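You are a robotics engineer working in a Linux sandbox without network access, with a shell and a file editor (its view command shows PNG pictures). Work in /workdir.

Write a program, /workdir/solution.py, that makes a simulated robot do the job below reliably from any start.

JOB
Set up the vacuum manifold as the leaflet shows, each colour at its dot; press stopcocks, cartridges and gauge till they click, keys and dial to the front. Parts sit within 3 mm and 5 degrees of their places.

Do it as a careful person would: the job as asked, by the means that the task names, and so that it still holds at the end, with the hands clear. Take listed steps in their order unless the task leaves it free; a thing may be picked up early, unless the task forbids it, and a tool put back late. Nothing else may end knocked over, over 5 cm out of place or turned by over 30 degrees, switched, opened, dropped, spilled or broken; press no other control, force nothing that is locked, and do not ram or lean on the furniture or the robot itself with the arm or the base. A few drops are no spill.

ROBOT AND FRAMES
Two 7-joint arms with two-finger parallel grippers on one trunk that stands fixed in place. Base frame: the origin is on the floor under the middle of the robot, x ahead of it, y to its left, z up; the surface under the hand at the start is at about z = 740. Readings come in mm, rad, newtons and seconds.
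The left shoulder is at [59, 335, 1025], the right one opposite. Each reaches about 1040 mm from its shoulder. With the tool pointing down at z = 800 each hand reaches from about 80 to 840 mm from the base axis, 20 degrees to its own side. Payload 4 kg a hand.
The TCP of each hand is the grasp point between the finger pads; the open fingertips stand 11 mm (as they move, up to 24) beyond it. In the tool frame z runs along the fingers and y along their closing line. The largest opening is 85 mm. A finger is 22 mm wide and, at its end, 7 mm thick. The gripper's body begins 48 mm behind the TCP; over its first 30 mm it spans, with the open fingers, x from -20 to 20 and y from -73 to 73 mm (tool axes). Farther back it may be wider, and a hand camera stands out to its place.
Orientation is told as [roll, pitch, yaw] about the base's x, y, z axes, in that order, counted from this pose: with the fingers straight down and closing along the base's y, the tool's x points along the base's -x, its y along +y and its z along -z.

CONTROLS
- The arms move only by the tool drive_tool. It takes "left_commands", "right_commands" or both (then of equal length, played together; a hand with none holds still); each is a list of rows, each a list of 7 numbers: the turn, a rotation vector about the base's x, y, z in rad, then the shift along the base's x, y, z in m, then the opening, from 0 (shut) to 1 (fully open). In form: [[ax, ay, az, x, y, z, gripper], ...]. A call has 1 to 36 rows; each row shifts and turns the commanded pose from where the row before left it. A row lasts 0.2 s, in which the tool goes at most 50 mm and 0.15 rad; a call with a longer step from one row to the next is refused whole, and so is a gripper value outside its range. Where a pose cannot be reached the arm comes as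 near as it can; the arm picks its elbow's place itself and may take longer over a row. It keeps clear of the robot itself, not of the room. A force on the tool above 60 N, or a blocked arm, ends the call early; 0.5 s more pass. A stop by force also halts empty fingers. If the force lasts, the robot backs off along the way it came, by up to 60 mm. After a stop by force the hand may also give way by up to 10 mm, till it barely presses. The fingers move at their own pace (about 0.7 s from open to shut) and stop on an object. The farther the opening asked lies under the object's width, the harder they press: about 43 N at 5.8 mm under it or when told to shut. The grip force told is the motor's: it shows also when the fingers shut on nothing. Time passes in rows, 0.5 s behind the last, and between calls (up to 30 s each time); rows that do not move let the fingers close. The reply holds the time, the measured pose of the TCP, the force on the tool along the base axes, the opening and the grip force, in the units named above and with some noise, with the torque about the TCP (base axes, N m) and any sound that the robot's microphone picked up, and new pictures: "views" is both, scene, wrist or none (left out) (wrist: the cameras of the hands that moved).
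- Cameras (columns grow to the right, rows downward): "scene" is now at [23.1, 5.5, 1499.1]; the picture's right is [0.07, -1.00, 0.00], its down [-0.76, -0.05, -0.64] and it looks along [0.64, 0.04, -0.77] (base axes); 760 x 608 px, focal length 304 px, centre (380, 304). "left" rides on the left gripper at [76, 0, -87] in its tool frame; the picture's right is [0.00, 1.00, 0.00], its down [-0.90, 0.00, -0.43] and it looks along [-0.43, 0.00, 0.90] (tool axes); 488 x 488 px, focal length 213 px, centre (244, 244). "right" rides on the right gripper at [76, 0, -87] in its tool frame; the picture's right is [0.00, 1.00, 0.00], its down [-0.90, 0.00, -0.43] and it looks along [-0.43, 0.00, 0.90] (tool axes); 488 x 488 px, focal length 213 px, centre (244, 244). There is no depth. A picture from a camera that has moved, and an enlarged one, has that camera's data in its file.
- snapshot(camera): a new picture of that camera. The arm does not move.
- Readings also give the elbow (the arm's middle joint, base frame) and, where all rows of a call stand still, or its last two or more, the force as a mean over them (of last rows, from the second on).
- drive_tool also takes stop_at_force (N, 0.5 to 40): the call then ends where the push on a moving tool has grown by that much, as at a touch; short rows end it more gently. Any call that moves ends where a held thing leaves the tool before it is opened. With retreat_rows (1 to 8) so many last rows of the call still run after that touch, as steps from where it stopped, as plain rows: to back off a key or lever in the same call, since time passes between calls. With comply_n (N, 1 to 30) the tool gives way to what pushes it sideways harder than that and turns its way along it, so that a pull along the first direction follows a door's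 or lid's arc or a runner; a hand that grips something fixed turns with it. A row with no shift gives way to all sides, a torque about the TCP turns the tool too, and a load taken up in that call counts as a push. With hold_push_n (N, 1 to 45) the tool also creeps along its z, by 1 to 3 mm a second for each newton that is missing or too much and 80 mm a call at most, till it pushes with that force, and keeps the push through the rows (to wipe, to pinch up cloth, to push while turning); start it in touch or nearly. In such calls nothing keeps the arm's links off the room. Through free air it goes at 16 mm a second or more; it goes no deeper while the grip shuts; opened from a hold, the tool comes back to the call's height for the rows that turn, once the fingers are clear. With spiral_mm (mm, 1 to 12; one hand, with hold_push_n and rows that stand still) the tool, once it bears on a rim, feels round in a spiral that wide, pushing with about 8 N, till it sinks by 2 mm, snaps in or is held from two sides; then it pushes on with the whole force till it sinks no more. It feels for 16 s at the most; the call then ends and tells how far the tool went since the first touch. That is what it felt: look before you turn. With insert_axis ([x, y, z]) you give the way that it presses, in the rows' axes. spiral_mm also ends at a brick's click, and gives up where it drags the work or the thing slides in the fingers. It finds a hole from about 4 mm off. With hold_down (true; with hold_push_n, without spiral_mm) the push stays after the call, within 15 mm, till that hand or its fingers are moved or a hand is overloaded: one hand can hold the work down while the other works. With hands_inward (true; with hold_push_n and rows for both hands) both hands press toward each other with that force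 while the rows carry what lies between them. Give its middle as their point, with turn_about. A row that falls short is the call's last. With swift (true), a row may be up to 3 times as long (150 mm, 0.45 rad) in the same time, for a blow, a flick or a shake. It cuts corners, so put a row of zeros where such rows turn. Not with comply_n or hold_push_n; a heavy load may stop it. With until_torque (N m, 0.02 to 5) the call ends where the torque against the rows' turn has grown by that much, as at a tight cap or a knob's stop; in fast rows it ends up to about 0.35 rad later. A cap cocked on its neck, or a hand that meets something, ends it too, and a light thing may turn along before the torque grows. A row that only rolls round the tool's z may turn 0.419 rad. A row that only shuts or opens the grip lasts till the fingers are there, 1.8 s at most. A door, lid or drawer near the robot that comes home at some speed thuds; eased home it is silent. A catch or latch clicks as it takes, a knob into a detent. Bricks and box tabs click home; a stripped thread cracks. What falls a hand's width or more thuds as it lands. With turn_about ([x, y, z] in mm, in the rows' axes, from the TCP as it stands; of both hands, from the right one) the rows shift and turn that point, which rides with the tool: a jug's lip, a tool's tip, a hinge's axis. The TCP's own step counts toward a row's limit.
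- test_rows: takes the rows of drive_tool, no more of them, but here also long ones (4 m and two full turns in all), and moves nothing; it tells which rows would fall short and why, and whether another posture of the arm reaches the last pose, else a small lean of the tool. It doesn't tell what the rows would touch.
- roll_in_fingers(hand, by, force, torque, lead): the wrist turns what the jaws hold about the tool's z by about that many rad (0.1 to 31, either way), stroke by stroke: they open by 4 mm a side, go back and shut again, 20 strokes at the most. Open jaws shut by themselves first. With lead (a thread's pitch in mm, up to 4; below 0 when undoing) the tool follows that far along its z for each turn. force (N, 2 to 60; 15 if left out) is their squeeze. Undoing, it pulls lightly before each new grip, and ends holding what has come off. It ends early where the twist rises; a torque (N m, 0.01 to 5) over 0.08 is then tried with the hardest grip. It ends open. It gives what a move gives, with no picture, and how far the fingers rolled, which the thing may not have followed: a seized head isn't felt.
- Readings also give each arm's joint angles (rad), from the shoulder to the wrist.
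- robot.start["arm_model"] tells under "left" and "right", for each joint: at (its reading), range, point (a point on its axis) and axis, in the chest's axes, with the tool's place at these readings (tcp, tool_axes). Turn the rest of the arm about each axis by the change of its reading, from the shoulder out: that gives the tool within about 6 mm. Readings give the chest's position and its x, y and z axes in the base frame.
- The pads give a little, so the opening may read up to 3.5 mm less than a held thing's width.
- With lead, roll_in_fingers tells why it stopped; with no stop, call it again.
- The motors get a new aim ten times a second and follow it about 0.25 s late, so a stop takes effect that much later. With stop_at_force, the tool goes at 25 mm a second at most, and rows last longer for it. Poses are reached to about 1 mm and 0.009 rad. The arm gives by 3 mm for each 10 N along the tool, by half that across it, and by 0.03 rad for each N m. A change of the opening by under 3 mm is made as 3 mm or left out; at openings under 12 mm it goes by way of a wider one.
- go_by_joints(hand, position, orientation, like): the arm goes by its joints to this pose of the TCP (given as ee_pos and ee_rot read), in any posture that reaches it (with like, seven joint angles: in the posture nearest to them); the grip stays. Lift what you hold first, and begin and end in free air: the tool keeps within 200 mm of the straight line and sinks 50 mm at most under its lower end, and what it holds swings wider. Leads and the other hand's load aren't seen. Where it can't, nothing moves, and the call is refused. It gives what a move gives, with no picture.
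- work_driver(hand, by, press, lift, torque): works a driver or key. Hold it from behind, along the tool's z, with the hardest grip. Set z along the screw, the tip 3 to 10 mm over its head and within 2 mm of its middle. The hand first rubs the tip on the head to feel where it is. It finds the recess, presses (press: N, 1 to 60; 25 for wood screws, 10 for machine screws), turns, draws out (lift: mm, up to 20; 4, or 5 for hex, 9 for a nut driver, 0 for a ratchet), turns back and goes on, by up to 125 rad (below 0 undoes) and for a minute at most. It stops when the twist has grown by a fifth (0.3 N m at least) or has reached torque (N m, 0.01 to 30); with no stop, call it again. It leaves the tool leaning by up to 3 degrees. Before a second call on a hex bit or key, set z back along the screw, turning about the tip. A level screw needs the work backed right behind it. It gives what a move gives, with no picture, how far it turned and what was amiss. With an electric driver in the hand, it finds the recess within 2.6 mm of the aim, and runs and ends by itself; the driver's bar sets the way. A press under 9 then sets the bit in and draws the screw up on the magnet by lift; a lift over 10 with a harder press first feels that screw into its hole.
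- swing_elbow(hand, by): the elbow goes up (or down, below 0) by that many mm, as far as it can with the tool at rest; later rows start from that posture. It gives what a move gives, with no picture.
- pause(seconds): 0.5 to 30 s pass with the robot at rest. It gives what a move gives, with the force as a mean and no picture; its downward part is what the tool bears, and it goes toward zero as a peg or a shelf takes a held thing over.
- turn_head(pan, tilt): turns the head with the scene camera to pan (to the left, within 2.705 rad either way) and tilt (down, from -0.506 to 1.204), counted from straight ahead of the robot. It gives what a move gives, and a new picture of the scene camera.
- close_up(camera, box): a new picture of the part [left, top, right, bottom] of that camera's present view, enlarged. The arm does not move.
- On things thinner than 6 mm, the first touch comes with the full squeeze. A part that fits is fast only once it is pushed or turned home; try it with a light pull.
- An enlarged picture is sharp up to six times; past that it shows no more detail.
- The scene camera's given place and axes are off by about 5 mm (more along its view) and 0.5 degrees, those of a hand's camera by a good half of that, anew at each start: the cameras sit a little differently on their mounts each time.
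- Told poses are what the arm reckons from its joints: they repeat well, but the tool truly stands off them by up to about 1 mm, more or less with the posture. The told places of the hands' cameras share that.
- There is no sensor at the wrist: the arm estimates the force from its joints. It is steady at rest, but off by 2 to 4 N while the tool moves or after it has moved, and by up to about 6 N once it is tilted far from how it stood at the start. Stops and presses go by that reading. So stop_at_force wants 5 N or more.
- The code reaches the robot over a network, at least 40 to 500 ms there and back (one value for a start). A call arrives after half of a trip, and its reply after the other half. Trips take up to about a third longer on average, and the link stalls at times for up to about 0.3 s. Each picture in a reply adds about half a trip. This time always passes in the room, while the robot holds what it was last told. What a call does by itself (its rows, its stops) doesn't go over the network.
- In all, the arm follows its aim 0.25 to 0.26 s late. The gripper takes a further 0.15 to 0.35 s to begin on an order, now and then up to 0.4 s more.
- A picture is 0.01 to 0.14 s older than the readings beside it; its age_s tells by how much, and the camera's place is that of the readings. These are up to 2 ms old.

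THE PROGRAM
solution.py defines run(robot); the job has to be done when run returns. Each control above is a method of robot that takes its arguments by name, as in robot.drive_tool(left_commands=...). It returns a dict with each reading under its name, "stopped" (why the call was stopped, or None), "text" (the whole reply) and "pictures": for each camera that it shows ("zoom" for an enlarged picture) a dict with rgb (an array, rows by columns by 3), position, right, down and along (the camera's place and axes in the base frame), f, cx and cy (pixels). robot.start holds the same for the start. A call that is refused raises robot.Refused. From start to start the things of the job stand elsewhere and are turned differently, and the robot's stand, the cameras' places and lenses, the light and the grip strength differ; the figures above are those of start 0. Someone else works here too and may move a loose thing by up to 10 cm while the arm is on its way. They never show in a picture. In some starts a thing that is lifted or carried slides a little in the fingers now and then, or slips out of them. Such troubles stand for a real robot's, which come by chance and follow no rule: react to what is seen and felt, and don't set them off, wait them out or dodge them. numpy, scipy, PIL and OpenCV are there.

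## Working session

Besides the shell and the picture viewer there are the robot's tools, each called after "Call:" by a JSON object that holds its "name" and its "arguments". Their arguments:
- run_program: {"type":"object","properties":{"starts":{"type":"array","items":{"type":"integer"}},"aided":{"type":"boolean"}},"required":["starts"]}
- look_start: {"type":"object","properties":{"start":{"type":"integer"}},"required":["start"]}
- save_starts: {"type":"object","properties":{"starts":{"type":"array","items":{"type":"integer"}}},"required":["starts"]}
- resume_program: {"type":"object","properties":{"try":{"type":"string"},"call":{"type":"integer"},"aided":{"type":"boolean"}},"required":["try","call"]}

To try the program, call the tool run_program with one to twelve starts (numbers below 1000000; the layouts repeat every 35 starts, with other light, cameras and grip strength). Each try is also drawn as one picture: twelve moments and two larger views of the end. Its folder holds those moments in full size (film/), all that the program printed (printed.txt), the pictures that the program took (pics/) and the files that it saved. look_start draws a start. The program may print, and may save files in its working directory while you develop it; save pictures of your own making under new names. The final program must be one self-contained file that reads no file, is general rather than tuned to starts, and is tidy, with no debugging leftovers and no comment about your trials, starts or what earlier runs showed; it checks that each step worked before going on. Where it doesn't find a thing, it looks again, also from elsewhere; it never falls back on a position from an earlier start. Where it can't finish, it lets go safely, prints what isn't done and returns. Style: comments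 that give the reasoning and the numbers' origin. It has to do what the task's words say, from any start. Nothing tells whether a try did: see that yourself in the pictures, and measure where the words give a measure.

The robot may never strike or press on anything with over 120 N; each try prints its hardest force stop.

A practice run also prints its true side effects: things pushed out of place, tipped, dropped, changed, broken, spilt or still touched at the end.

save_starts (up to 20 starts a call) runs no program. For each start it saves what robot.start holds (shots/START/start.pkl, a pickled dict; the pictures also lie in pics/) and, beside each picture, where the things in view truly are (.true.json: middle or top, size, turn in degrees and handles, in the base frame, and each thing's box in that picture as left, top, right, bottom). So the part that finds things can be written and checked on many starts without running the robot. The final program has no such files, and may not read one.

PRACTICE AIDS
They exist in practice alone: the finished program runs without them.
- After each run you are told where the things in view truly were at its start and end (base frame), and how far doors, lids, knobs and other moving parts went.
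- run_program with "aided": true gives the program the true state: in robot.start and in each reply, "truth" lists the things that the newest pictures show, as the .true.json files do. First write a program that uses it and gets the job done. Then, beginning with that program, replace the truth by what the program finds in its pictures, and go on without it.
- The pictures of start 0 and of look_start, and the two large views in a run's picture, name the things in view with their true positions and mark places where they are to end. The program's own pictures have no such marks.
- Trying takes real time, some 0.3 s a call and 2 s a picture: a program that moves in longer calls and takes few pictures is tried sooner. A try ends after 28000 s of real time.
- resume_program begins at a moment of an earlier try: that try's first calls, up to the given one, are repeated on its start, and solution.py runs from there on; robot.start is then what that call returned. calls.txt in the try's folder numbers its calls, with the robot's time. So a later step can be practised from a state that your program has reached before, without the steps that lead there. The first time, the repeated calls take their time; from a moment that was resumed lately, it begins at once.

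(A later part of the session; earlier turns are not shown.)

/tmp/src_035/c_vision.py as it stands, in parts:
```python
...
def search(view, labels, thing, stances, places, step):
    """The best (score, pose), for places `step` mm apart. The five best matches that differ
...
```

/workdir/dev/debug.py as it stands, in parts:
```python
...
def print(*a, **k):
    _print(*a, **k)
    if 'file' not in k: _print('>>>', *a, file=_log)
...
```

```bash
cd /workdir; grep -v "fit key" runs/037_start7/log.txt | awk '/^14 /,/^84 /' | grep -v "search" | cut -c1-190; echo; grep -m3 mount runs/023_start7/log.txt
```

```text
14 t57 l drive 29 [ 125.9 -519.3 -100.7] at [507.1, 41.1, 901.0] F [0.9, -0.4, -0.4] w 85.1 0.1 q [0.435, 0.871, -0.293, 1.051, 0.185, 1.508, 1.114]
15 close_up {'camera': 'left', 'box': [78, 104, 322, 348]}
16 t62 l drive 18 [50.1 49.2 -0.3] at [556.2, 89.9, 900.0] F [-0.1, -0.8, -0.4] w 85.1 0.1 q [0.466, 0.902, 0.023, 0.949, -0.002, 1.555, 0.059]
17 close_up {'camera': 'left', 'box': [155, 49, 397, 291]}
18 t66 l drive 18 [1.  0.2 0.3] at [558.0, 90.3, 900.7] F [0.8, -0.8, -0.4] w 85.1 0.0 q [0.595, 0.908, 0.346, 0.96, -0.227, 1.566, -1.122]
19 close_up {'camera': 'left', 'box': [144, 98, 382, 336]}
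20 t71 l drive 19 [-177.9  469.3   99.8] at [379.8, 558.9, 1000.5] F [0.7, 0.0, 1.6] w 85.1 0.1 q [-0.278, 0.255, 0.442, 1.735, -0.117, 1.176, 0.141]
21 t75 r drive 17 [  37.5  369.7 -100.3] at [457.1, 40.1, 899.6] F [-0.9, -0.8, -1.1] w 85.1 0.0 q [0.796, 0.527, 0.07, 1.691, -0.059, 0.665, -1.251]
22 close_up {'camera': 'right', 'box': [78, 47, 341, 310]}
23 t80 r drive 19 [100.9  -1.    0.2] at [557.5, 39.3, 899.2] F [-1.2, -0.8, 0.0] w 85.1 0.1 q [0.534, 0.878, -0.244, 0.995, 0.194, 1.292, 0.016]
24 close_up {'camera': 'right', 'box': [57, 73, 315, 331]}
25 t84 r drive 18 [-149.6    0.     0.6] at [408.0, 39.3, 899.5] F [-1.1, -0.7, -1.9] w 85.1 0.0 q [0.436, 0.534, -0.562, 1.792, 0.506, 0.681, 0.808]
26 close_up {'camera': 'right', 'box': [175, 94, 395, 314]}
27 t90 r drive 25 [  12.8 -370.5  100.7] at [420.6, -330.6, 1000.0] F [-1.8, -1.5, -0.5] w 85.1 0.1 q [-0.087, 0.182, -0.099, 1.815, 0.023, 1.147, -0.024]
   fit base q1.00 d [-4.5 -1.   5.9] [-0.4 -1.2  0. ] at [513.3  84.6 745.9] 150.5 | err [14.2 -5.4  6.2] yaw -1 tilt 1/0
   fit base q0.88 d [ 0.6  1.1 -2.6] [-0.4  0.3  0.1] at [498.4  89.7 737.4] 150.6 | err [-0.2 -0.3 -2.1] yaw -0 tilt 1/0
   fit base q0.90 d [-2.6  0.5 -2. ] [-0.6 -0.3  0.3] at [499.1  90.  738. ] 150.7 | err [ 0.3  0.1 -1.6] yaw -0 tilt 1/0
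   fit base q0.93 d [-0.6 -0.6 -2.7] [ 0.  -0.7  0. ] at [499.1  91.  737.3] 150.4 | err [ 0.2  0.9 -2.2] yaw -1 tilt 1/0
   fit base q0.91 d [ 0.6  0.6 -2.6] [-0.5 -0.   0.4] at [500.3  93.1 737.4] 150.8 | err [ 1.6  3.2 -2.1] yaw -0 tilt 1/0
   fit base q0.87 d [-4.2  1.3 -3.8] [-0.3 -0.9 -0.9] at [497.5  91.9 736.2] 151.1 | err [-1.5  1.8 -3.4] yaw 0 tilt 1/0
   fit base q0.90 d [ 2.3  0.4 -2.8] [ 0.2 -0.4  0.6] at [498.   89.9 737.2] 151.0 | err [-0.9 -0.3 -2.3] yaw 0 tilt 0/0
   fit base q0.91 d [-16.6   4.8   0. ] [0.  0.  0.5] at [499.1  90.4 740. ] 150.9 | err [0.4 0.2 0.5] yaw -0 tilt 0/0
   mount [0.96 0.37 0.05] [-0.88 -0.55  0.06]
   mount [ 0.96 -0.34 -2.07] [-0.42 -0.21 -0.55]
   mount [ 5.3   0.7  -2.99] [-0.08 -0.67 -0.12]
== survey cpu28
28 close_up {'camera': 'scene', 'box': [95, 170, 285, 322]}
29 close_up {'camera': 'scene', 'box': [285, 170, 475, 322]}
30 close_up {'camera': 'scene', 'box': [475, 170, 665, 322]}
31 close_up {'camera': 'scene', 'box': [95, 322, 285, 474]}
32 close_up {'camera': 'scene', 'box': [285, 322, 475, 474]}
33 close_up {'camera': 'scene', 'box': [475, 322, 665, 474]}
   fit base q1.00 d [ 0.1 -0.1  0. ] [0.  0.  0.9] at [499.1  90.4 740. ] 150.9 | err [0.4 0.2 0.5] yaw -0 tilt 0/0
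   fit plate q0.96 d [1.1 0.6 0. ] [ 0.   0.  -0.5] at [764.1 456.1 740. ] -2.0 | err [2.1 3.1 0. ] yaw 0 tilt 0/0
   fit leaflet q0.89 d [3.2 1.5 0. ] [ 0.   0.  -0.2] at [858.2  83.  740. ] -85.7 
   fit rack q0.75 d [-2.5  1.4  0. ] [0.  0.  1.4] at [ 552.5 -244.1  740. ] -108.1 
   fit rack q0.89 d [-1.3  0.2  0. ] [0. 0. 0.] at [ 552.7 -243.9  740. ] -108.1 
   fit rack q0.68 d [-2.   0.4  0. ] [ 0.   0.  -0.1] at [ 690.  -240.1  740. ] 106.4 
   fit rack q0.86 d [0.1 0.2 0. ] [ 0.   0.  -0.2] at [ 690.2 -239.9  740. ] 106.2 
   fit chamber q0.60 d [-1.5  0.7  0. ] [0.  0.  0.2] at [546.5 384.2 740. ] -61.3 | err [0.5 3.2 0. ] yaw 1 tilt 0/0
   fit red vial q0.96 d [-0.  -0.4  0. ] [0. 0. 0.] at [722.   23.1 740. ] 0.0 | err [1.  0.1 0. ] yaw 0 tilt 0/0
   fit yellow vial q0.92 d [0.1 0.2 0. ] [ 0.  0. -0.] at [807.1  58.7 740. ] -0.0 | err [2.1 0.7 0. ] yaw 0 tilt 0/0
   fit green vial q0.85 d [-1.2  0.6  0. ] [0. 0. 0.] at [772.8 -29.9 740. ] 0.0 | err [1.8 0.1 0. ] yaw 0 tilt 0/0
   fit blue vial q0.94 d [-0.4 -1.2  0. ] [0. 0. 0.] at [727.6 242.3 740. ] 0.0 | err [1.6 1.3 0. ] yaw 0 tilt 0/0
   fit black vial q0.96 d [-0.6  0.3  0. ] [ 0.  0. -0.] at [769.4 265.8 740. ] -0.0 | err [2.4 1.8 0. ] yaw 0 tilt 0/0
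== install yellow vial cpu59
== pick yellow vial cpu59
== plan yellow vial cpu59
   plan left cost 1.7 width (18, 26) spot (0, 0, 28) lean 38 direct
34 t131 l drive 33 [ 427.6 -501.5 -134. ] at [807.8, 57.1, 867.0] F [-1.9, -1.3, 1.1] w 26.2 0.0 q [0.466, 1.045, -0.124, 0.939, 0.789, 0.812, 1.916]
35 snapshot {'camera': 'left'}
   fit yellow vial q0.90 d [-1.8 -0.1  0. ] [ 0.  0. -1.] at [805.3  58.6 740. ] -1.0 | err [0.3 0.6 0. ] yaw 0 tilt 0/0
== plan yellow vial cpu59
   plan left cost 1.7 width (18, 26) spot (0, 0, 28) lean 38 direct
36 t134 l drive 6 [-10.9  -1.2 -36.5] at [797.1, 56.8, 830.3] F [-0.7, -0.7, 1.5] w 26.2 0.1
37 close_up {'camera': 'left', 'box': [157, 136, 319, 298]}
   fit yellow vial q0.88 d [-0.2  0.2  0. ] [ 0.   0.  -2.9] at [805.1  58.8 740. ] -4.0 | err [0.1 0.8 0. ] yaw 0 tilt 0/0
38 t135 l drive 1 [-0.5 -0.3  0.1] at [796.2, 56.5, 830.9] F [-1.3, -0.9, 1.2] w 26.2 0.0
39 t137 l drive 8 [  0.    0.  -36.5] at [796.0, 56.1, 793.8] F [-1.6, -1.4, 2.4] w 26.2 0.0
40 t138 l drive 1 [0.6 0.4 0.6] at [797.3, 56.5, 794.7] F [-1.9, -0.8, 2.2] w 26.2 0.0
41 t139 l drive 1 [-0.7  0.  -0.3] at [796.0, 56.8, 794.2] F [-1.2, -1.4, 1.6] w 26.2 0.1
42 t140 l drive 1 [0. 0. 0.] at [796.0, 56.8, 794.5] F [-1.5, -1.1, 1.5] w 17.5 44.9
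43 close_up {'camera': 'left', 'box': [157, 186, 319, 348]}
   fit yellow vial q0.73 d [ 0.9 -0.   0. ] [-0. -0. -0.] at [805.9  59.1 740. ] -4.2 | err [0.9 1.1 0. ] yaw 0 tilt 0/0
44 t142 l drive 4 [ 0.  0. 23.] at [796.1, 56.8, 817.7] F [-2.8, -0.6, 0.5] w 17.5 44.9
== plan yellow vial cpu60
   plan left cost 0.8 width (18, 26) spot (0, 0, 28) lean 38 direct
== approach left cpu60
45 t150 l drive 36 [-209.7   21.2   31.6] at [586.5, 78.1, 849.7] F [1.9, -1.2, 0.6] w 17.5 45.2 q [0.206, 0.737, -0.012, 1.58, -0.668, 0.749, -0.457]
46 t153 l drive 10 [-42.5  -9.1  -0.7] at [543.8, 68.7, 848.4] F [1.5, -1.9, -0.1] w 17.5 45.2
47 close_up {'camera': 'left', 'box': [154, 150, 332, 328]}
   fit base q0.92 d [-0.5  0.1  0. ] [ 0.  0. -0.] at [498.7  90.5 740. ] 150.9 | err [-0.1  0.3  0.5] yaw -0 tilt 0/0
== feel left cpu60
   rim [543.3  69.5 833.3]
48 t156 l drive 13 [  0.    0.  -26.9] at [544.7, 68.2, 833.8] F [1.0, -0.8, 1.8] w 17.5 45.3 q [0.161, 0.77, 0.019, 1.71, -0.988, 0.82, -0.977] stopped in row 10 (left hand): the force on t
   rim [545.9  74.3 833.6]
49 t157 l drive 2 [0. 0. 4.] at [543.7, 68.8, 837.3] F [1.1, -0.6, 0.7] w 17.5 44.8
50 close_up {'camera': 'left', 'box': [162, 166, 324, 328]}
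   fit base q0.83 d [0.2 0.4 0. ] [ 0.   0.  -0.1] at [498.9  90.8 740. ] 150.7 | err [0.1 0.7 0.5] yaw -0 tilt 0/0
   fit yellow vial q0.77 d [0.3 0.2 0. ] [0.6 0.  0. ] at [544.   59.4 782.5] -104.1 | err [ 0.  -0.9 -0.5] yaw 0 tilt 1/0
   fit yellow vial q0.81 d [0.3 0.3 0. ] [0.7 0.  0. ] at [544.   59.4 782.5] -104.1 | err [ 0.  -0.9 -0.5] yaw 0 tilt 1/0
   fit yellow vial q0.86 d [0.4 2.  0. ] [2.9 0.  0. ] at [544.1  61.2 782.5] -104.1 | err [ 0.1 -0.1 -0.5] yaw 0 tilt 3/0
== enter left cpu60
   rim [545.8  74.9 833.5]
51 t158 l drive 1 [ 2.1  5.6 -0.6] at [545.9, 74.0, 837.2] F [1.3, -0.7, 1.6] w 17.5 44.7
52 t160 l drive 15 [  0.    0.  -33.5] at [545.9, 73.8, 829.9] F [0.7, -1.3, 2.2] w 17.5 44.8 q [0.136, 0.78, 0.009, 1.714, -1.0, 0.822, -0.942] stopped in row 5 (left hand): the force on th
== wiggle cpu60
53 t164 l drive 18 [  0.   0. -12.] at [546.7, 73.3, 829.5] F [-3.5, -0.4, 21.8] w 17.5 44.8 q [0.129, 0.787, 0.003, 1.709, -1.002, 0.827, -0.932]
54 t165 l drive 2 [ 0.   0.  11.6] at [545.9, 73.6, 829.6] F [1.0, -2.9, 1.7] w 17.5 45.1
55 t172 l drive 1 [0. 0. 0.] at [544.3, 71.5, 816.1] F [0.9, -1.0, 2.1] w 17.5 45.2 the left tool went since the first touch: [-1.2, -2.2, -13.4] stopped in row 1 (left hand): it sank and be
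56 t174 l drive 8 [  0.    0.  -12.4] at [544.7, 71.5, 816.1] F [1.0, -1.3, 2.1] w 17.5 44.6 stopped in row 5 (left hand): the force on the tool changed by as much as was asked; the commande
57 t175 l drive 1 [0. 0. 0.] at [544.7, 71.5, 816.0] F [1.1, -1.5, 1.5] w 26.2 0.0
58 t177 l drive 4 [ 0.   0.  38.7] at [544.6, 71.6, 854.5] F [0.8, -0.6, 0.2] w 26.2 0.0
== check yellow vial cpu60
59 t183 l drive 26 [ 1.6 42.2 -7.3] at [545.6, 113.8, 846.9] F [0.2, -0.2, 0.6] w 26.2 0.1 q [0.41, 0.904, -0.04, 1.127, 0.052, 1.374, 0.051]
60 close_up {'camera': 'left', 'box': [232, 115, 394, 277]}
   fit base q0.81 d [ 0.1 -0.2  0. ] [0.  0.  0.1] at [499.   90.6 740. ] 150.9 | err [0.2 0.5 0.5] yaw -0 tilt 0/0
   fit yellow vial q0.94 d [ 1.2 -0.2  0.8] [-0.   0.1  2.7] at [547.5  64.1 761.8] -101.4 | err [0.5 1.1 0.8] yaw 0 tilt 0/0
   check 0.41
== install red vial cpu61
== pick red vial cpu61
== plan red vial cpu61
   plan right cost 1.6 width (18, 26) spot (0, 0, 28) lean 30 direct
61 t188 l drive 19 [-165.7  445.6  153.2] at [380.4, 559.2, 1000.3] F [0.3, -0.7, 0.1] w 26.2 0.0 q [-0.387, 0.251, 0.302, 1.73, -0.082, 1.173, 0.101]
62 t195 r drive 33 [ 302.2  352.6 -133.8] at [723.3, 22.4, 867.0] F [-1.4, -1.9, -3.4] w 25.8 0.0 q [0.492, 1.045, -0.422, 0.93, 0.929, 1.052, 1.801]
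63 t196 r swing 1 [0 0 0] at [723.2, 22.2, 867.1] F [-0.7, -1.3, -3.3] w 25.8 0.0
64 snapshot {'camera': 'right'}
   fit red vial q0.87 d [-1.5  0.9  0. ] [ 0.  0. -0.] at [720.4  24.  740. ] -0.0 | err [-0.6  1.   0. ] yaw 0 tilt 0/0
== plan red vial cpu61
   plan right cost 1.5 width (18, 26) spot (0, 0, 28) lean 30 direct
65 t199 r drive 6 [ -7.8   2.1 -36.2] at [715.9, 23.7, 829.8] F [-0.4, -2.0, -1.6] w 25.5 0.1
66 close_up {'camera': 'right', 'box': [160, 140, 322, 302]}
   fit red vial q0.85 d [0.2 0.1 0. ] [0.  0.  0.1] at [720.6  24.1 740. ] 0.0 | err [-0.4  1.1  0. ] yaw 0 tilt 0/0
67 t200 r drive 1 [-0.3  0.7  1. ] at [715.5, 24.7, 832.1] F [-0.9, -0.9, -2.2] w 25.8 0.1
68 t201 r drive 1 [ 0.1 -0.3 -1.3] at [715.0, 24.7, 830.1] F [-1.3, -2.6, -2.1] w 25.8 0.1
69 t201 r drive 1 [ 0.6 -0.3  0.7] at [716.3, 23.9, 831.4] F [-1.6, -2.4, -2.4] w 25.5 0.0
70 t204 r drive 8 [  0.    0.  -36.6] at [715.9, 24.5, 793.3] F [-0.9, -1.5, -1.5] w 25.5 0.0
71 t204 r drive 1 [-0.3 -0.1  1.5] at [715.8, 24.3, 796.2] F [-0.4, -1.6, -1.9] w 25.8 0.0
72 t205 r drive 1 [-0.2  0.1 -1.4] at [715.5, 23.5, 795.1] F [-1.4, -1.0, -2.4] w 25.8 0.0
73 t207 r drive 1 [0. 0. 0.] at [715.3, 23.6, 794.6] F [-1.4, -0.9, -2.4] w 17.1 45.1
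74 close_up {'camera': 'right', 'box': [158, 190, 320, 352]}
   fit red vial q0.75 d [0.7 0.5 0. ] [-0. -0.  0.] at [721.1  23.8 740. ] 0.4 | err [ 0.1  0.8 -0. ] yaw 0 tilt 0/0
75 t208 r drive 4 [ 0.  0. 23.] at [715.7, 24.1, 817.5] F [0.5, -0.5, -2.9] w 17.1 44.7
== plan red vial cpu62
   plan right cost 0.9 width (18, 26) spot (0, 0, 28) lean 30 direct
== approach right cpu62
76 t212 r drive 12 [-147.7   20.3   31.2] at [567.6, 44.4, 849.3] F [-0.9, -0.5, -1.3] w 17.1 45.2
77 close_up {'camera': 'right', 'box': [165, 169, 327, 331]}
   fit base q0.83 d [0.2 1.  0. ] [ 0.   0.  -0.3] at [499.2  91.6 740. ] 150.6 | err [0.5 1.5 0.5] yaw -0 tilt 0/0
== feel right cpu62
   rim [567.1  46.3 833.4]
78 t213 r drive 1 [0.4 0.7 0. ] at [568.4, 45.6, 848.9] F [-0.8, -0.9, -1.3] w 17.1 44.5
79 t216 r drive 14 [  0.    0.  -27.3] at [568.9, 46.1, 833.4] F [-0.5, -1.1, 0.0] w 17.1 45.2 q [0.761, 0.92, -0.229, 1.285, 0.841, 1.033, 1.255] stopped in row 13 (right hand): the force o
   rim [569.8  51.1 833.1]
80 t217 r drive 2 [0. 0. 4.] at [568.4, 44.6, 837.3] F [0.1, -0.8, -0.9] w 17.1 44.3
81 close_up {'camera': 'right', 'box': [166, 175, 328, 337]}
   fit base q0.75 d [-0.2  0.4  0. ] [ 0.   0.  -0.1] at [499.   92.1 740. ] 150.5 | err [0.3 2.  0.5] yaw -1 tilt 0/0
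   fit base q0.75 d [-1.2  0.4  0. ] [ 0.   0.  -0.1] at [499.  92. 740.] 150.5 | err [0.3 2.  0.5] yaw -1 tilt 0/0
   fit red vial q0.84 d [-0.9  0.5  0. ] [0.2 0.4 0. ] at [572.9  43.7 782.9] -14.3 | err [ 0.   1.5 -0.1] yaw 0 tilt 1/0
   fit red vial q0.84 d [-1.   0.6  0. ] [0.3 0.6 0. ] at [572.7  43.8 782.9] -14.3 | err [-0.   1.6 -0.1] yaw 0 tilt 1/0
   fit red vial q0.84 d [-1.3  0.8  0. ] [0.5 0.9 0. ] at [572.4  44.  782.9] -14.3 | err [-0.2  1.7 -0.1] yaw 0 tilt 1/0
== enter right cpu63
   rim [569.9  51.2 833. ]
82 t218 r drive 1 [ 2.5  5.2 -1. ] at [570.5, 50.0, 836.3] F [-0.6, -1.0, -1.6] w 17.1 45.2
83 t220 r drive 15 [  0.   0. -33.] at [570.5, 50.5, 829.3] F [-0.8, -1.0, -0.4] w 17.1 44.9 q [0.775, 0.935, -0.22, 1.269, 0.848, 1.037, 1.246] stopped in row 5 (right hand): the force on t
== wiggle cpu63
84 t224 r drive 18 [  0.   0. -12.] at [571.0, 49.9, 817.2] F [0.0, -1.1, -3.0] w 17.1 44.5 q [0.777, 0.953, -0.213, 1.276, 0.857, 1.018, 1.23]

   mount [-0.83  1.9   0.55] [-0.79 -0.42  0.13]
   mount [ 1.47 -0.94 -1.8 ] [-0.53 -0.31 -0.43]
   mount [ 5.03  1.21 -3.3 ] [-0.03 -0.59 -0.05]
```

```bash
cd /workdir; grep -v "fit key" runs/037_start7/log.txt | awk '/^432 /,/^478 /' | cut -c1-190; python3 dev/presses.py 023_start7 . | cut -c1-200
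```

```text
432 close_up {'camera': 'right', 'box': [110, 117, 272, 279]}
   fit plate q0.65 d [ 0.7 -0.   0. ] [0.  0.  0.2] at [500.8  90.5 819. ] 151.2 | err [-0.2  0.5  0. ] yaw 0 tilt 0/0
   search plate 21 0.35 [500.1  88.6 819. ]
   fit plate q0.59 d [0.5 1.4 0. ] [0.  0.  1.4] at [500.6  90.  819. ] 150.8 | err [-0.4  0.   0. ] yaw -0 tilt 0/0
   fit gauge q0.73 d [ 0.6  0.7 -0.8] [ 0.1 -0.9 -2.2] at [422.5 134.6 837.7] 148.9 
   check 0.48
== install black cartridge cpu120
== pick black cartridge cpu120
== plan black cartridge cpu120
   plan right cost 11.1 width (20.8, 28) spot (0, 0, 45) lean 0 direct
433 t837 r drive 19 [ 329.9 -364.8  -52.3] at [702.1, -282.0, 878.5] F [-1.2, -1.7, -0.4] w 28.1 0.0 q [0.291, 0.986, 0.597, 0.902, -0.499, 1.374, -0.85]
434 t838 r swing 1 [0 0 0] at [702.5, -281.5, 879.0] F [-1.2, -1.7, 0.1] w 28.1 0.0
435 snapshot {'camera': 'right'}
   fit black cartridge q0.66 d [-1.7  1.4  0. ] [ 0.   0.  -0.5] at [ 700.2 -278.8  748.5] 105.7 
   search black cartridge 121 0.15 [ 701.9 -284.2  748.5]
   fit black cartridge q0.66 d [-1.7  5.4  0. ] [ 0.   0.  -0.2] at [ 700.2 -278.8  748.5] 106.0 
== plan black cartridge cpu121
   plan right cost 11.0 width (20.8, 28) spot (0, 0, 45) lean 0 direct
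436 t841 r drive 7 [ -1.4   1.5 -31.8] at [700.8, -280.6, 846.8] F [-1.7, -0.4, -0.3] w 27.7 0.0
437 close_up {'camera': 'right', 'box': [155, 160, 317, 322]}
   fit black cartridge q0.63 d [-0.4  0.1  0. ] [0. 0. 0.] at [ 699.8 -278.7  748.5] 105.8 
   search black cartridge 29 0.35 [ 699.2 -278.8  748.5]
   fit black cartridge q0.64 d [0.6 0.1 0. ] [0. 0. 0.] at [ 699.8 -278.7  748.5] 105.8 
438 t842 r drive 1 [-0.1  0.7  0.4] at [700.8, -279.4, 848.3] F [-1.1, -0.9, -0.3] w 28.1 0.1
439 t844 r drive 7 [  0.    0.  -30.1] at [700.3, -279.3, 817.4] F [0.3, 0.0, 0.9] w 28.1 0.0
440 t845 r drive 1 [ 0.4 -0.6  0.8] at [701.6, -280.7, 818.0] F [-0.6, 0.3, 1.7] w 27.7 0.1
441 t846 r drive 1 [-0.9  0.8  0.2] at [699.9, -279.8, 818.1] F [-0.5, 0.2, 1.5] w 28.1 0.1
442 t847 r drive 1 [0. 0. 0.] at [700.0, -279.8, 818.3] F [-0.6, 0.1, 1.5] w 19.8 44.5
443 close_up {'camera': 'right', 'box': [153, 176, 315, 338]}
   fit black cartridge q0.55 d [-0.3  0.5  0. ] [ 0. -0.  0.] at [ 698.8 -278.4  748.5] 105.7 
444 t849 r drive 3 [ 0.  0. 12.] at [700.7, -279.5, 831.3] F [0.7, -0.4, 0.0] w 19.8 45.3
== plan black cartridge cpu121
   plan right cost 11.0 width (20.8, 28) spot (0, 0, 45) lean 0 direct
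== approach right cpu122
445 t857 r drive 34 [-243.2  387.1  141. ] at [457.4, 107.7, 971.7] F [0.2, -1.4, -0.9] w 19.8 45.0 q [0.897, 0.733, 0.14, 1.021, -0.093, 1.393, -1.278]
446 close_up {'camera': 'right', 'box': [160, 170, 322, 332]}
   fit plate q0.95 d [-0.7 -0.3  0. ] [ 0.   0.  -0.5] at [500.1  90.2 819. ] 150.7 | err [-0.9  0.2  0. ] yaw -0 tilt 0/0
== feel right cpu122
   rim [456.1 108.8 939.4]
447 t860 r drive 17 [  0.    0.  -43.9] at [457.7, 107.2, 939.8] F [-0.8, -1.8, 1.1] w 19.8 44.3 q [0.897, 0.752, 0.138, 1.087, -0.094, 1.307, -1.274] stopped in row 14 (right hand): the for
   rim [458.8 113.6 939.4]
448 t862 r drive 2 [0. 0. 4.] at [457.8, 107.7, 944.1] F [-0.8, -0.4, -0.5] w 19.8 44.9
449 close_up {'camera': 'right', 'box': [160, 174, 322, 336]}
   fit plate q0.81 d [-0.1  0.2  0. ] [0.  0.  0.2] at [500.   90.5 819. ] 150.9 | err [-1.   0.5  0. ] yaw -0 tilt 0/0
   fit black cartridge q0.63 d [ 0.  -0.2 -0. ] [-0. -0. -0.] at [456.9 108.6 874.3] 151.2 
   fit black cartridge q0.63 d [ 0.  -0.2 -0. ] [-0. -0. -0.] at [456.9 108.6 874.3] 151.2 
   fit black cartridge q0.63 d [ 0.1 -0.2 -0. ] [-0.  -0.1 -0. ] at [456.9 108.6 874.3] 151.2 
== enter right cpu122
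   rim [458.6 113.9 939.4]
450 t863 r drive 1 [ 1.7  5.1 -1.3] at [458.8, 112.1, 942.3] F [-0.9, -1.0, 0.0] w 19.8 44.8
451 t864 r drive 1 [0.7 0.7 0.5] at [460.1, 113.9, 942.8] F [0.0, -1.0, 0.1] w 19.8 45.2
452 t865 r drive 1 [-0.6 -1.1  0. ] at [458.9, 112.1, 943.1] F [0.6, -0.9, 0.1] w 19.8 44.2
453 t867 r drive 13 [  0.    0.  -22.3] at [459.6, 111.9, 938.7] F [0.4, -2.5, -0.2] w 19.8 44.6 q [0.895, 0.766, 0.136, 1.065, -0.101, 1.318, -1.283] stopped in row 8 (right hand): the forc
== wiggle cpu122
454 t871 r drive 18 [  0.  -0. -12.] at [461.3, 114.0, 937.3] F [-0.9, -1.9, 12.6] w 19.8 44.8 q [0.895, 0.763, 0.136, 1.075, -0.101, 1.297, -1.283]
455 t872 r drive 2 [ 0.   0.  10.6] at [460.2, 112.5, 937.5] F [0.8, 0.0, -0.2] w 19.8 45.1
== press cpu122
456 t873 r drive 2 [ 0.   0.1 -3. ] at [460.1, 112.9, 937.4] F [0.9, -0.3, 3.4] w 19.8 44.6
457 t874 r drive 2 [ 0.1 -0.2 -3. ] at [460.1, 112.7, 937.4] F [0.2, -0.1, 7.8] w 19.8 44.9
458 t875 r drive 2 [-0. -0. -3.] at [460.1, 112.7, 937.3] F [-0.5, -0.9, 12.1] w 19.8 44.6
459 t876 r drive 2 [-0.1 -0.1 -3. ] at [460.2, 112.8, 937.3] F [-1.1, -1.7, 16.0] w 19.8 44.7
460 t877 r drive 2 [-0.   0.4 11.8] at [459.8, 112.8, 937.5] F [1.3, -0.1, -0.5] w 19.8 44.8
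== wiggle cpu122
461 t882 r drive 18 [-0.  0.  4.] at [459.1, 112.4, 941.8] F [0.9, -0.9, 0.0] w 19.8 44.7 q [0.895, 0.761, 0.136, 1.061, -0.099, 1.323, -1.285]
462 t882 r drive 1 [0.  0.  0.3] at [459.2, 112.3, 941.5] F [1.0, -0.8, 0.0] w 19.8 45.1
463 t884 r drive 3 [0. 0. 9.] at [459.5, 112.6, 950.7] F [0.5, -0.9, -1.4] w 19.8 44.2
>>> the black cartridge does not go in
== plan black cartridge cpu122
   plan right cost 11.0 width (20.8, 28) spot (0, 0, 45) lean 0 direct
== approach right cpu123
464 t886 r drive 5 [-2.7 -4.6 21.6] at [456.4, 108.3, 972.1] F [0.7, -0.2, 0.3] w 19.8 44.7
465 close_up {'camera': 'right', 'box': [160, 170, 322, 332]}
   fit plate q0.81 d [-1.8 -0.6  0. ] [0.  0.  0.2] at [498.2  89.9 819. ] 151.1 | err [0.2 0.9 0. ] yaw 0 tilt 0/0
== feel right cpu123
   rim [454.  108.4 939.4]
466 t887 r drive 1 [-1.5 -1.1  0. ] at [455.3, 107.1, 971.9] F [0.5, -0.4, 0.6] w 19.8 44.4
467 t890 r drive 17 [  0.    0.  -44.1] at [455.4, 106.9, 939.2] F [-1.9, -1.6, 1.4] w 19.8 44.5 q [0.899, 0.752, 0.136, 1.087, -0.093, 1.312, -1.278] stopped in row 15 (right hand): the for
   rim [456.7 113.2 938.8]
468 t892 r drive 2 [0. 0. 4.] at [455.3, 107.1, 943.3] F [-1.0, -1.7, 0.7] w 19.8 45.1
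469 close_up {'camera': 'right', 'box': [160, 175, 322, 337]}
   fit plate q0.76 d [-0.1 -0.1  0. ] [0.  0.  0.1] at [498.1  89.8 819. ] 151.1 | err [0.1 0.8 0. ] yaw 0 tilt 0/0
   search plate 21 0.09 [497.2  89.9 819. ]
   fit black cartridge q0.33 d [ 0.3 -0.2  0. ] [ 0.1  0.1 -0. ] at [454.3 107.5 874.1] 151.2 
   fit black cartridge q0.29 d [-0.1 -0.6  0. ] [-0. -0.  0.] at [453.9 107.1 874.1] 151.2 
   fit black cartridge q0.36 d [-1.6 -0.2  0. ] [ 0.9  1.6 -0. ] at [452.4 107.5 874.1] 151.2 
== enter right cpu124
   rim [456.6 113.1 938.8]
470 t893 r drive 1 [ 2.2  4.8 -1.1] at [457.6, 112.0, 942.2] F [-0.4, -1.3, 1.5] w 19.8 44.8
471 t895 r drive 12 [  0.   0. -22.] at [456.9, 111.5, 939.0] F [-0.6, -1.5, 2.3] w 19.8 45.0 stopped in row 7 (right hand): the force on the tool changed by as much as was asked; the comman
472 t896 r drive 1 [0. 0. 3.] at [457.1, 111.9, 942.6] F [0.2, -0.7, 0.9] w 19.8 45.0
473 t897 r drive 1 [ 0.4 -1.5 -0.4] at [457.4, 109.8, 941.8] F [-0.5, -1.2, 0.2] w 19.8 45.3
474 t898 r drive 1 [0.1 0.6 0.4] at [457.2, 110.5, 942.3] F [-1.4, -1.7, -0.4] w 19.8 44.0
475 t900 r drive 13 [  0.    0.  -22.1] at [457.5, 110.7, 938.9] F [-1.8, -2.1, 0.5] w 19.8 44.5 q [0.899, 0.764, 0.136, 1.066, -0.093, 1.323, -1.279] stopped in row 7 (right hand): the forc
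476 t900 r drive 1 [0. 0. 3.] at [457.4, 110.7, 942.4] F [-1.1, -2.4, -1.0] w 19.8 44.7
477 t901 r drive 1 [-1.4  1.2 -0.2] at [456.5, 111.7, 942.2] F [-0.3, -1.9, -0.8] w 19.8 45.1
478 t903 r drive 12 [  0.   0. -22.] at [456.5, 112.3, 939.0] F [0.8, -1.2, -0.1] w 19.8 44.7 stopped in row 6 (right hand): the force on the tool changed by as much as was asked; the comman
023_start7 40 blue vial l w18 8° d: -7.1(0.7) S[-1.3,-0.7,-13.8] 
023_start7 65 red vial l w18 23° d: -20.9(0.6) 
023_start7 84 black vial l w18 22° d: -21.6(0.3) 
023_start7 107 green vial r w18 30° d: -22.1(0.2) 
023_start7 128 yellow vial r w18 30° d: -22.0(0.7) 
023_start7 149 chamber l w58 0° d: -9.9(0.5) 
023_start7 169 plate l w13 23° d: -8.9(0.3) 
023_start7 190 green stopcock l w13.6 8° d: -6.3(0.8) w-11.3 SNAP@-11.3/12N 
023_start7 213 red stopcock l w13.6 15° d: -9.9(0.4) p SNAP@-11.0/21N 
023_start7 241 black stopcock r w13.6 8° d: -9.2(0.4) p SNAP@-10.9/29N 
023_start7 271 yellow stopcock r w13.6 22° d: -2.5(0.9) w-8.8 p SNAP@-9.7/15N 
023_start7 306 blue stopcock r w13.6 7° r: -79.3(105.6) 
023_start7 324 blue stopcock r w13.6 0° d: -4.7(0.1) w-11.3 SNAP@-11.3/7N 
023_start7 346 gauge r w16 15° d: -11.7(0.9) p SNAP@-13.2/18N 
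023_start7 377 black cartridge r w20.8 0° d: -4.2(1.7) w-5.6 S[-1.6,1.2,-3.0] p
023_start7 391 black cartridge PUSH: -30.1(443.8) p SNAP@-50.7/27N black cartridge pushed True
023_start7 422 blue cartridge r w15 30° d: -4.8(0.5) w-6.2 p SNAP@-10.9/22N 
023_start7 453 green cartridge r w15 30° d: -3.8(0.6) w-5.5 p SNAP@-9.5/21N 
023_start7 486 yellow cartridge r w15 30° d: -3.1(0.5) w-4.8 p SNAP@-9.2/20N 
023_start7 517 red cartridge r w15 30° d: -4.9(0.2) w-6.4 p SNAP@-10.7/20N 
```

```bash
cd /workdir; cat > dev/depths.py <<'E'
"each insertion: depth under the felt rim after each phase"
import sys,re,glob,numpy as np
for d in sorted(sum((glob.glob(f'/workdir/runs/{r}*') for r in sys.argv[1].split(',')),[])):
    out=None; rim=None
    for l in open(d+'/log.txt'):
        if l.startswith('== install'): name=l.split(' cpu')[0][11:]
        if m:=re.match(r'   plan (\w).*width \((.*?),.*lean (\d+) (\w)',l): how=f'{m[1]} w{m[2]} {m[3]}° {m[4]}'
        if l.startswith('== enter') and re.search(sys.argv[2],name):
            if out: print(out)
            out=f'{d[14:]} {n} {name} {how}:'; rim=None; tag=''; continue
        if out and rim is None and l.startswith('   rim'): rim=np.array(l.split('[')[1].split(']')[0].split(),float)
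        if out and l.startswith(('== wiggle','== press')): tag=l[3]
        elif out and l.startswith(('==','>>>')): print(out, l[4:].strip()[-12:] if l[0]=='>' else ''); out=None
        if m:=re.match(r'(\d+) t\d+ . drive (\d+) \[(.*?)\] at \[(.*?)\] F \[(.*?)\] w (\S+) (\S+)',l):
            n=m[1]; p=np.array(m[4].split(','),float); v=np.array(m[3].split(),float); F=np.array(m[5].split(','),float)
            if out and rim is not None and float(m[7])>5:
                dep=rim[2]-p[2]
                if 'first touch' in l: out+=f' S{dep:.1f}'
                elif int(m[2])==18: out+=f' w{dep:.1f}/{F[2]:.0f}N'
                elif v[2]<-10: out+=f' {dep:.1f}({(p-rim)[0]:.1f},{(p-rim)[1]:.1f})'
                elif tag=='p' and v[2]<-2: out+=f' {dep:.1f}/{F[2]:.0f}'
                elif v[2]>5 and tag: out+=f' ^{dep:.1f}'
                if 'heard' in l: out+=' '+l.split("heard: ")[1][:4].upper()
E
python3 dev/depths.py 022,023,025,034,035,037 cartridge | cut -c1-210
```

```text
Traceback (most recent call last):
  File "/workdir/dev/depths.py", line 10, in <module>
    out=f'{d[14:]} {n} {name} {how}:'; rim=None; tag=''; continue
                               ^^^
NameError: name 'how' is not defined. Did you mean: 'pow'?
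```

```bash
cd /workdir; sed -i 's/    out=None; rim=None/    out=None; rim=None; how=name=""; n=0/' dev/depths.py; python3 dev/depths.py 022,023,025,034,035,037 cartridge | cut -c1-210
```

```text
022_start1 377 yellow cartridge : es not go in
022_start1 391 yellow cartridge : 
022_start1 438 black cartridge : 
022_start1 474 green cartridge : 
022_start1 507 red cartridge : 
022_start1 553 blue cartridge : 
023_start3 412 black cartridge l w20.8 38° d: 
023_start3 448 blue cartridge l w15 30° d: es not go in
023_start3 458 blue cartridge l w15 30° d: es not go in
023_start3 470 blue cartridge l w15 30° d: es not go in
023_start3 482 blue cartridge l w15 31° d: es not go in
023_start3 496 blue cartridge l w15 31° d: es not go in
023_start3 511 blue cartridge l w15 31° d: es not go in
023_start7 377 black cartridge r w20.8 0° d: 
023_start7 422 blue cartridge r w15 30° d: 
023_start7 453 green cartridge r w15 30° d: 
023_start7 486 yellow cartridge r w15 30° d: 
023_start7 517 red cartridge r w15 30° d: 
023_start9 378 black cartridge r w20.8 23° d: 
023_start9 430 blue cartridge l w15 30° d: 
023_start9 466 green cartridge l w15 30° d: 
023_start9 507 yellow cartridge l w15 45° d: 
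023_start9 542 red cartridge l w15 52° d: es not go in
025_start8 419 black cartridge l w15 45° d: 2.0(-1.0,-0.5) w7.3/14N SNAP ^7.2 
025_start8 446 blue cartridge l w15 38° d: 0.9(0.2,0.1) w3.3/18N ^3.1 3.2/4 3.2/10 3.3/16 3.7/22 4.3/26 ^4.1 
025_start8 494 green cartridge l w15 30° d: 1.5(0.0,-0.1) w3.2/20N ^3.2 3.2/6 3.2/12 3.2/17 3.5/22 4.1/26 7.8/26 SNAP ^7.8 
025_start8 530 yellow cartridge l w15 30° d: 0.9(-0.6,0.0) w2.9/18N ^2.8 2.8/6 2.9/12 2.9/17 3.2/22 5.0/24 7.3/25 SNAP ^7.3 
025_start8 561 red cartridge l w15 30° d: 1.7(0.2,0.5) w3.9/15N ^3.8 3.8/4 3.9/10 3.9/14 6.6/16 SNAP ^6.9 
035_start1 550 red cartridge r w15 30° d: 1.6(-1.4,0.9) w3.9/18N ^3.8 3.8/6 3.9/10 3.9/15 4.0/20 7.7/17 SNAP ^7.6 
035_start1 581 black cartridge r w15 30° d: 1.9(0.3,0.3) w3.4/14N ^3.2 3.3/5 3.3/10 3.4/14 3.7/17 4.4/20 7.5/20 SNAP ^7.3 
035_start1 671 yellow cartridge l w15 37° r: 0.4(1.0,0.0) 0.9(0.8,-1.6) w1.3/8N ^1.5 ^-10.8 es not go in
035_start1 691 yellow cartridge l w15 37° r: 7.6(0.1,0.2) 
035_start1 711 yellow cartridge r w15 30° d: 0.4(0.9,-1.0) w2.4/16N ^2.2 S2.6 2.1(2.0,-3.0) ^-9.3 es not go in
037_start7 448 black cartridge r w20.8 0° d: 0.7(1.0,-2.0) w2.1/13N ^1.9 2.0/3 2.0/8 2.1/12 2.1/16 ^1.9 w-2.4/0N ^-11.3 es not go in
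037_start7 468 black cartridge r w20.8 0° d: -0.2(0.3,-1.6) -0.1(0.9,-2.4) -0.2(-0.1,-0.8) -0.2(2.9,-1.2) 1.1(0.9,0.6) w2.0/14N ^1.9 2.0/4 2.0/8 2.1/12 2.1/17 ^1.9 w-2.0/-0N ^-10.6 es not go in
037_start7 500 black cartridge r w20.8 0° r: -0.3(1.4,-0.8) -0.4(0.7,-2.8) -0.4(-0.8,-1.0) -0.3(1.9,-1.1) -0.6(1.5,0.9) -0.5(0.0,-2.2) -0.4(2.2,-3.0) -0.2(-0.5,0.1) 7.0(2.9,0.3) 
037_start7 558 black cartridge r w20.8 0° d: 0.9(1.4,-0.5) w2.2/15N ^1.7 2.2/5 2.2/10 2.2/14 ^2.2 w-3.5/-1N ^-13.5 es not go in
037_start7 577 black cartridge r w20.8 0° d: -0.2(1.2,-1.1) -0.3(0.8,-3.1) -0.1(-0.2,-0.1) 0.1(3.4,-0.8) 0.3(1.3,0.5) w0.7/13N ^0.6 w-3.8/-0N ^-13.3 es not go in
037_start7 607 black cartridge r w20.8 0° r: -0.6(1.5,-1.7) -0.4(0.7,-2.7) -0.2(-0.6,-0.8) -0.4(2.2,-1.4) -0.2(0.9,0.2) -0.1(-0.5,-3.0) -0.1(3.2,-2.7) -0.3(0.1,0.7) -0.4(2.2,0.9) -0.2(0.8,-4.1) -0.2(-2.0,-1.1) 
037_start7 704 black cartridge r w20.8 0° r: 0.1(0.0,-1.5) w2.2/13N ^2.2 w-1.8/-0N ^-10.9 es not go in
037_start7 743 black cartridge r w15 52° d: 1.0(1.5,-1.8) w1.9/18N ^1.6 1.6/7 1.7/11 1.8/15 ^1.5 w-2.0/2N ^-11.4 es not go in
037_start7 761 black cartridge r w15 52° d: 1.1(1.3,-1.1) w2.1/19N ^1.8 1.9/8 2.0/12 2.1/17 ^1.9 w-2.1/1N ^-11.0 es not go in
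037_start7 777 black cartridge r w15 52° d: 1.2(1.9,-1.0) w2.2/18N ^1.7 1.8/8 1.9/12 2.0/17 ^1.7 w-2.2/1N ^-11.0 es not go in
037_start7 794 black cartridge r w15 53° d: 0.8(1.3,-0.7) w2.0/19N ^1.8 1.8/8 1.9/12 2.0/16 ^1.8 w-1.4/2N ^-10.6 es not go in
```

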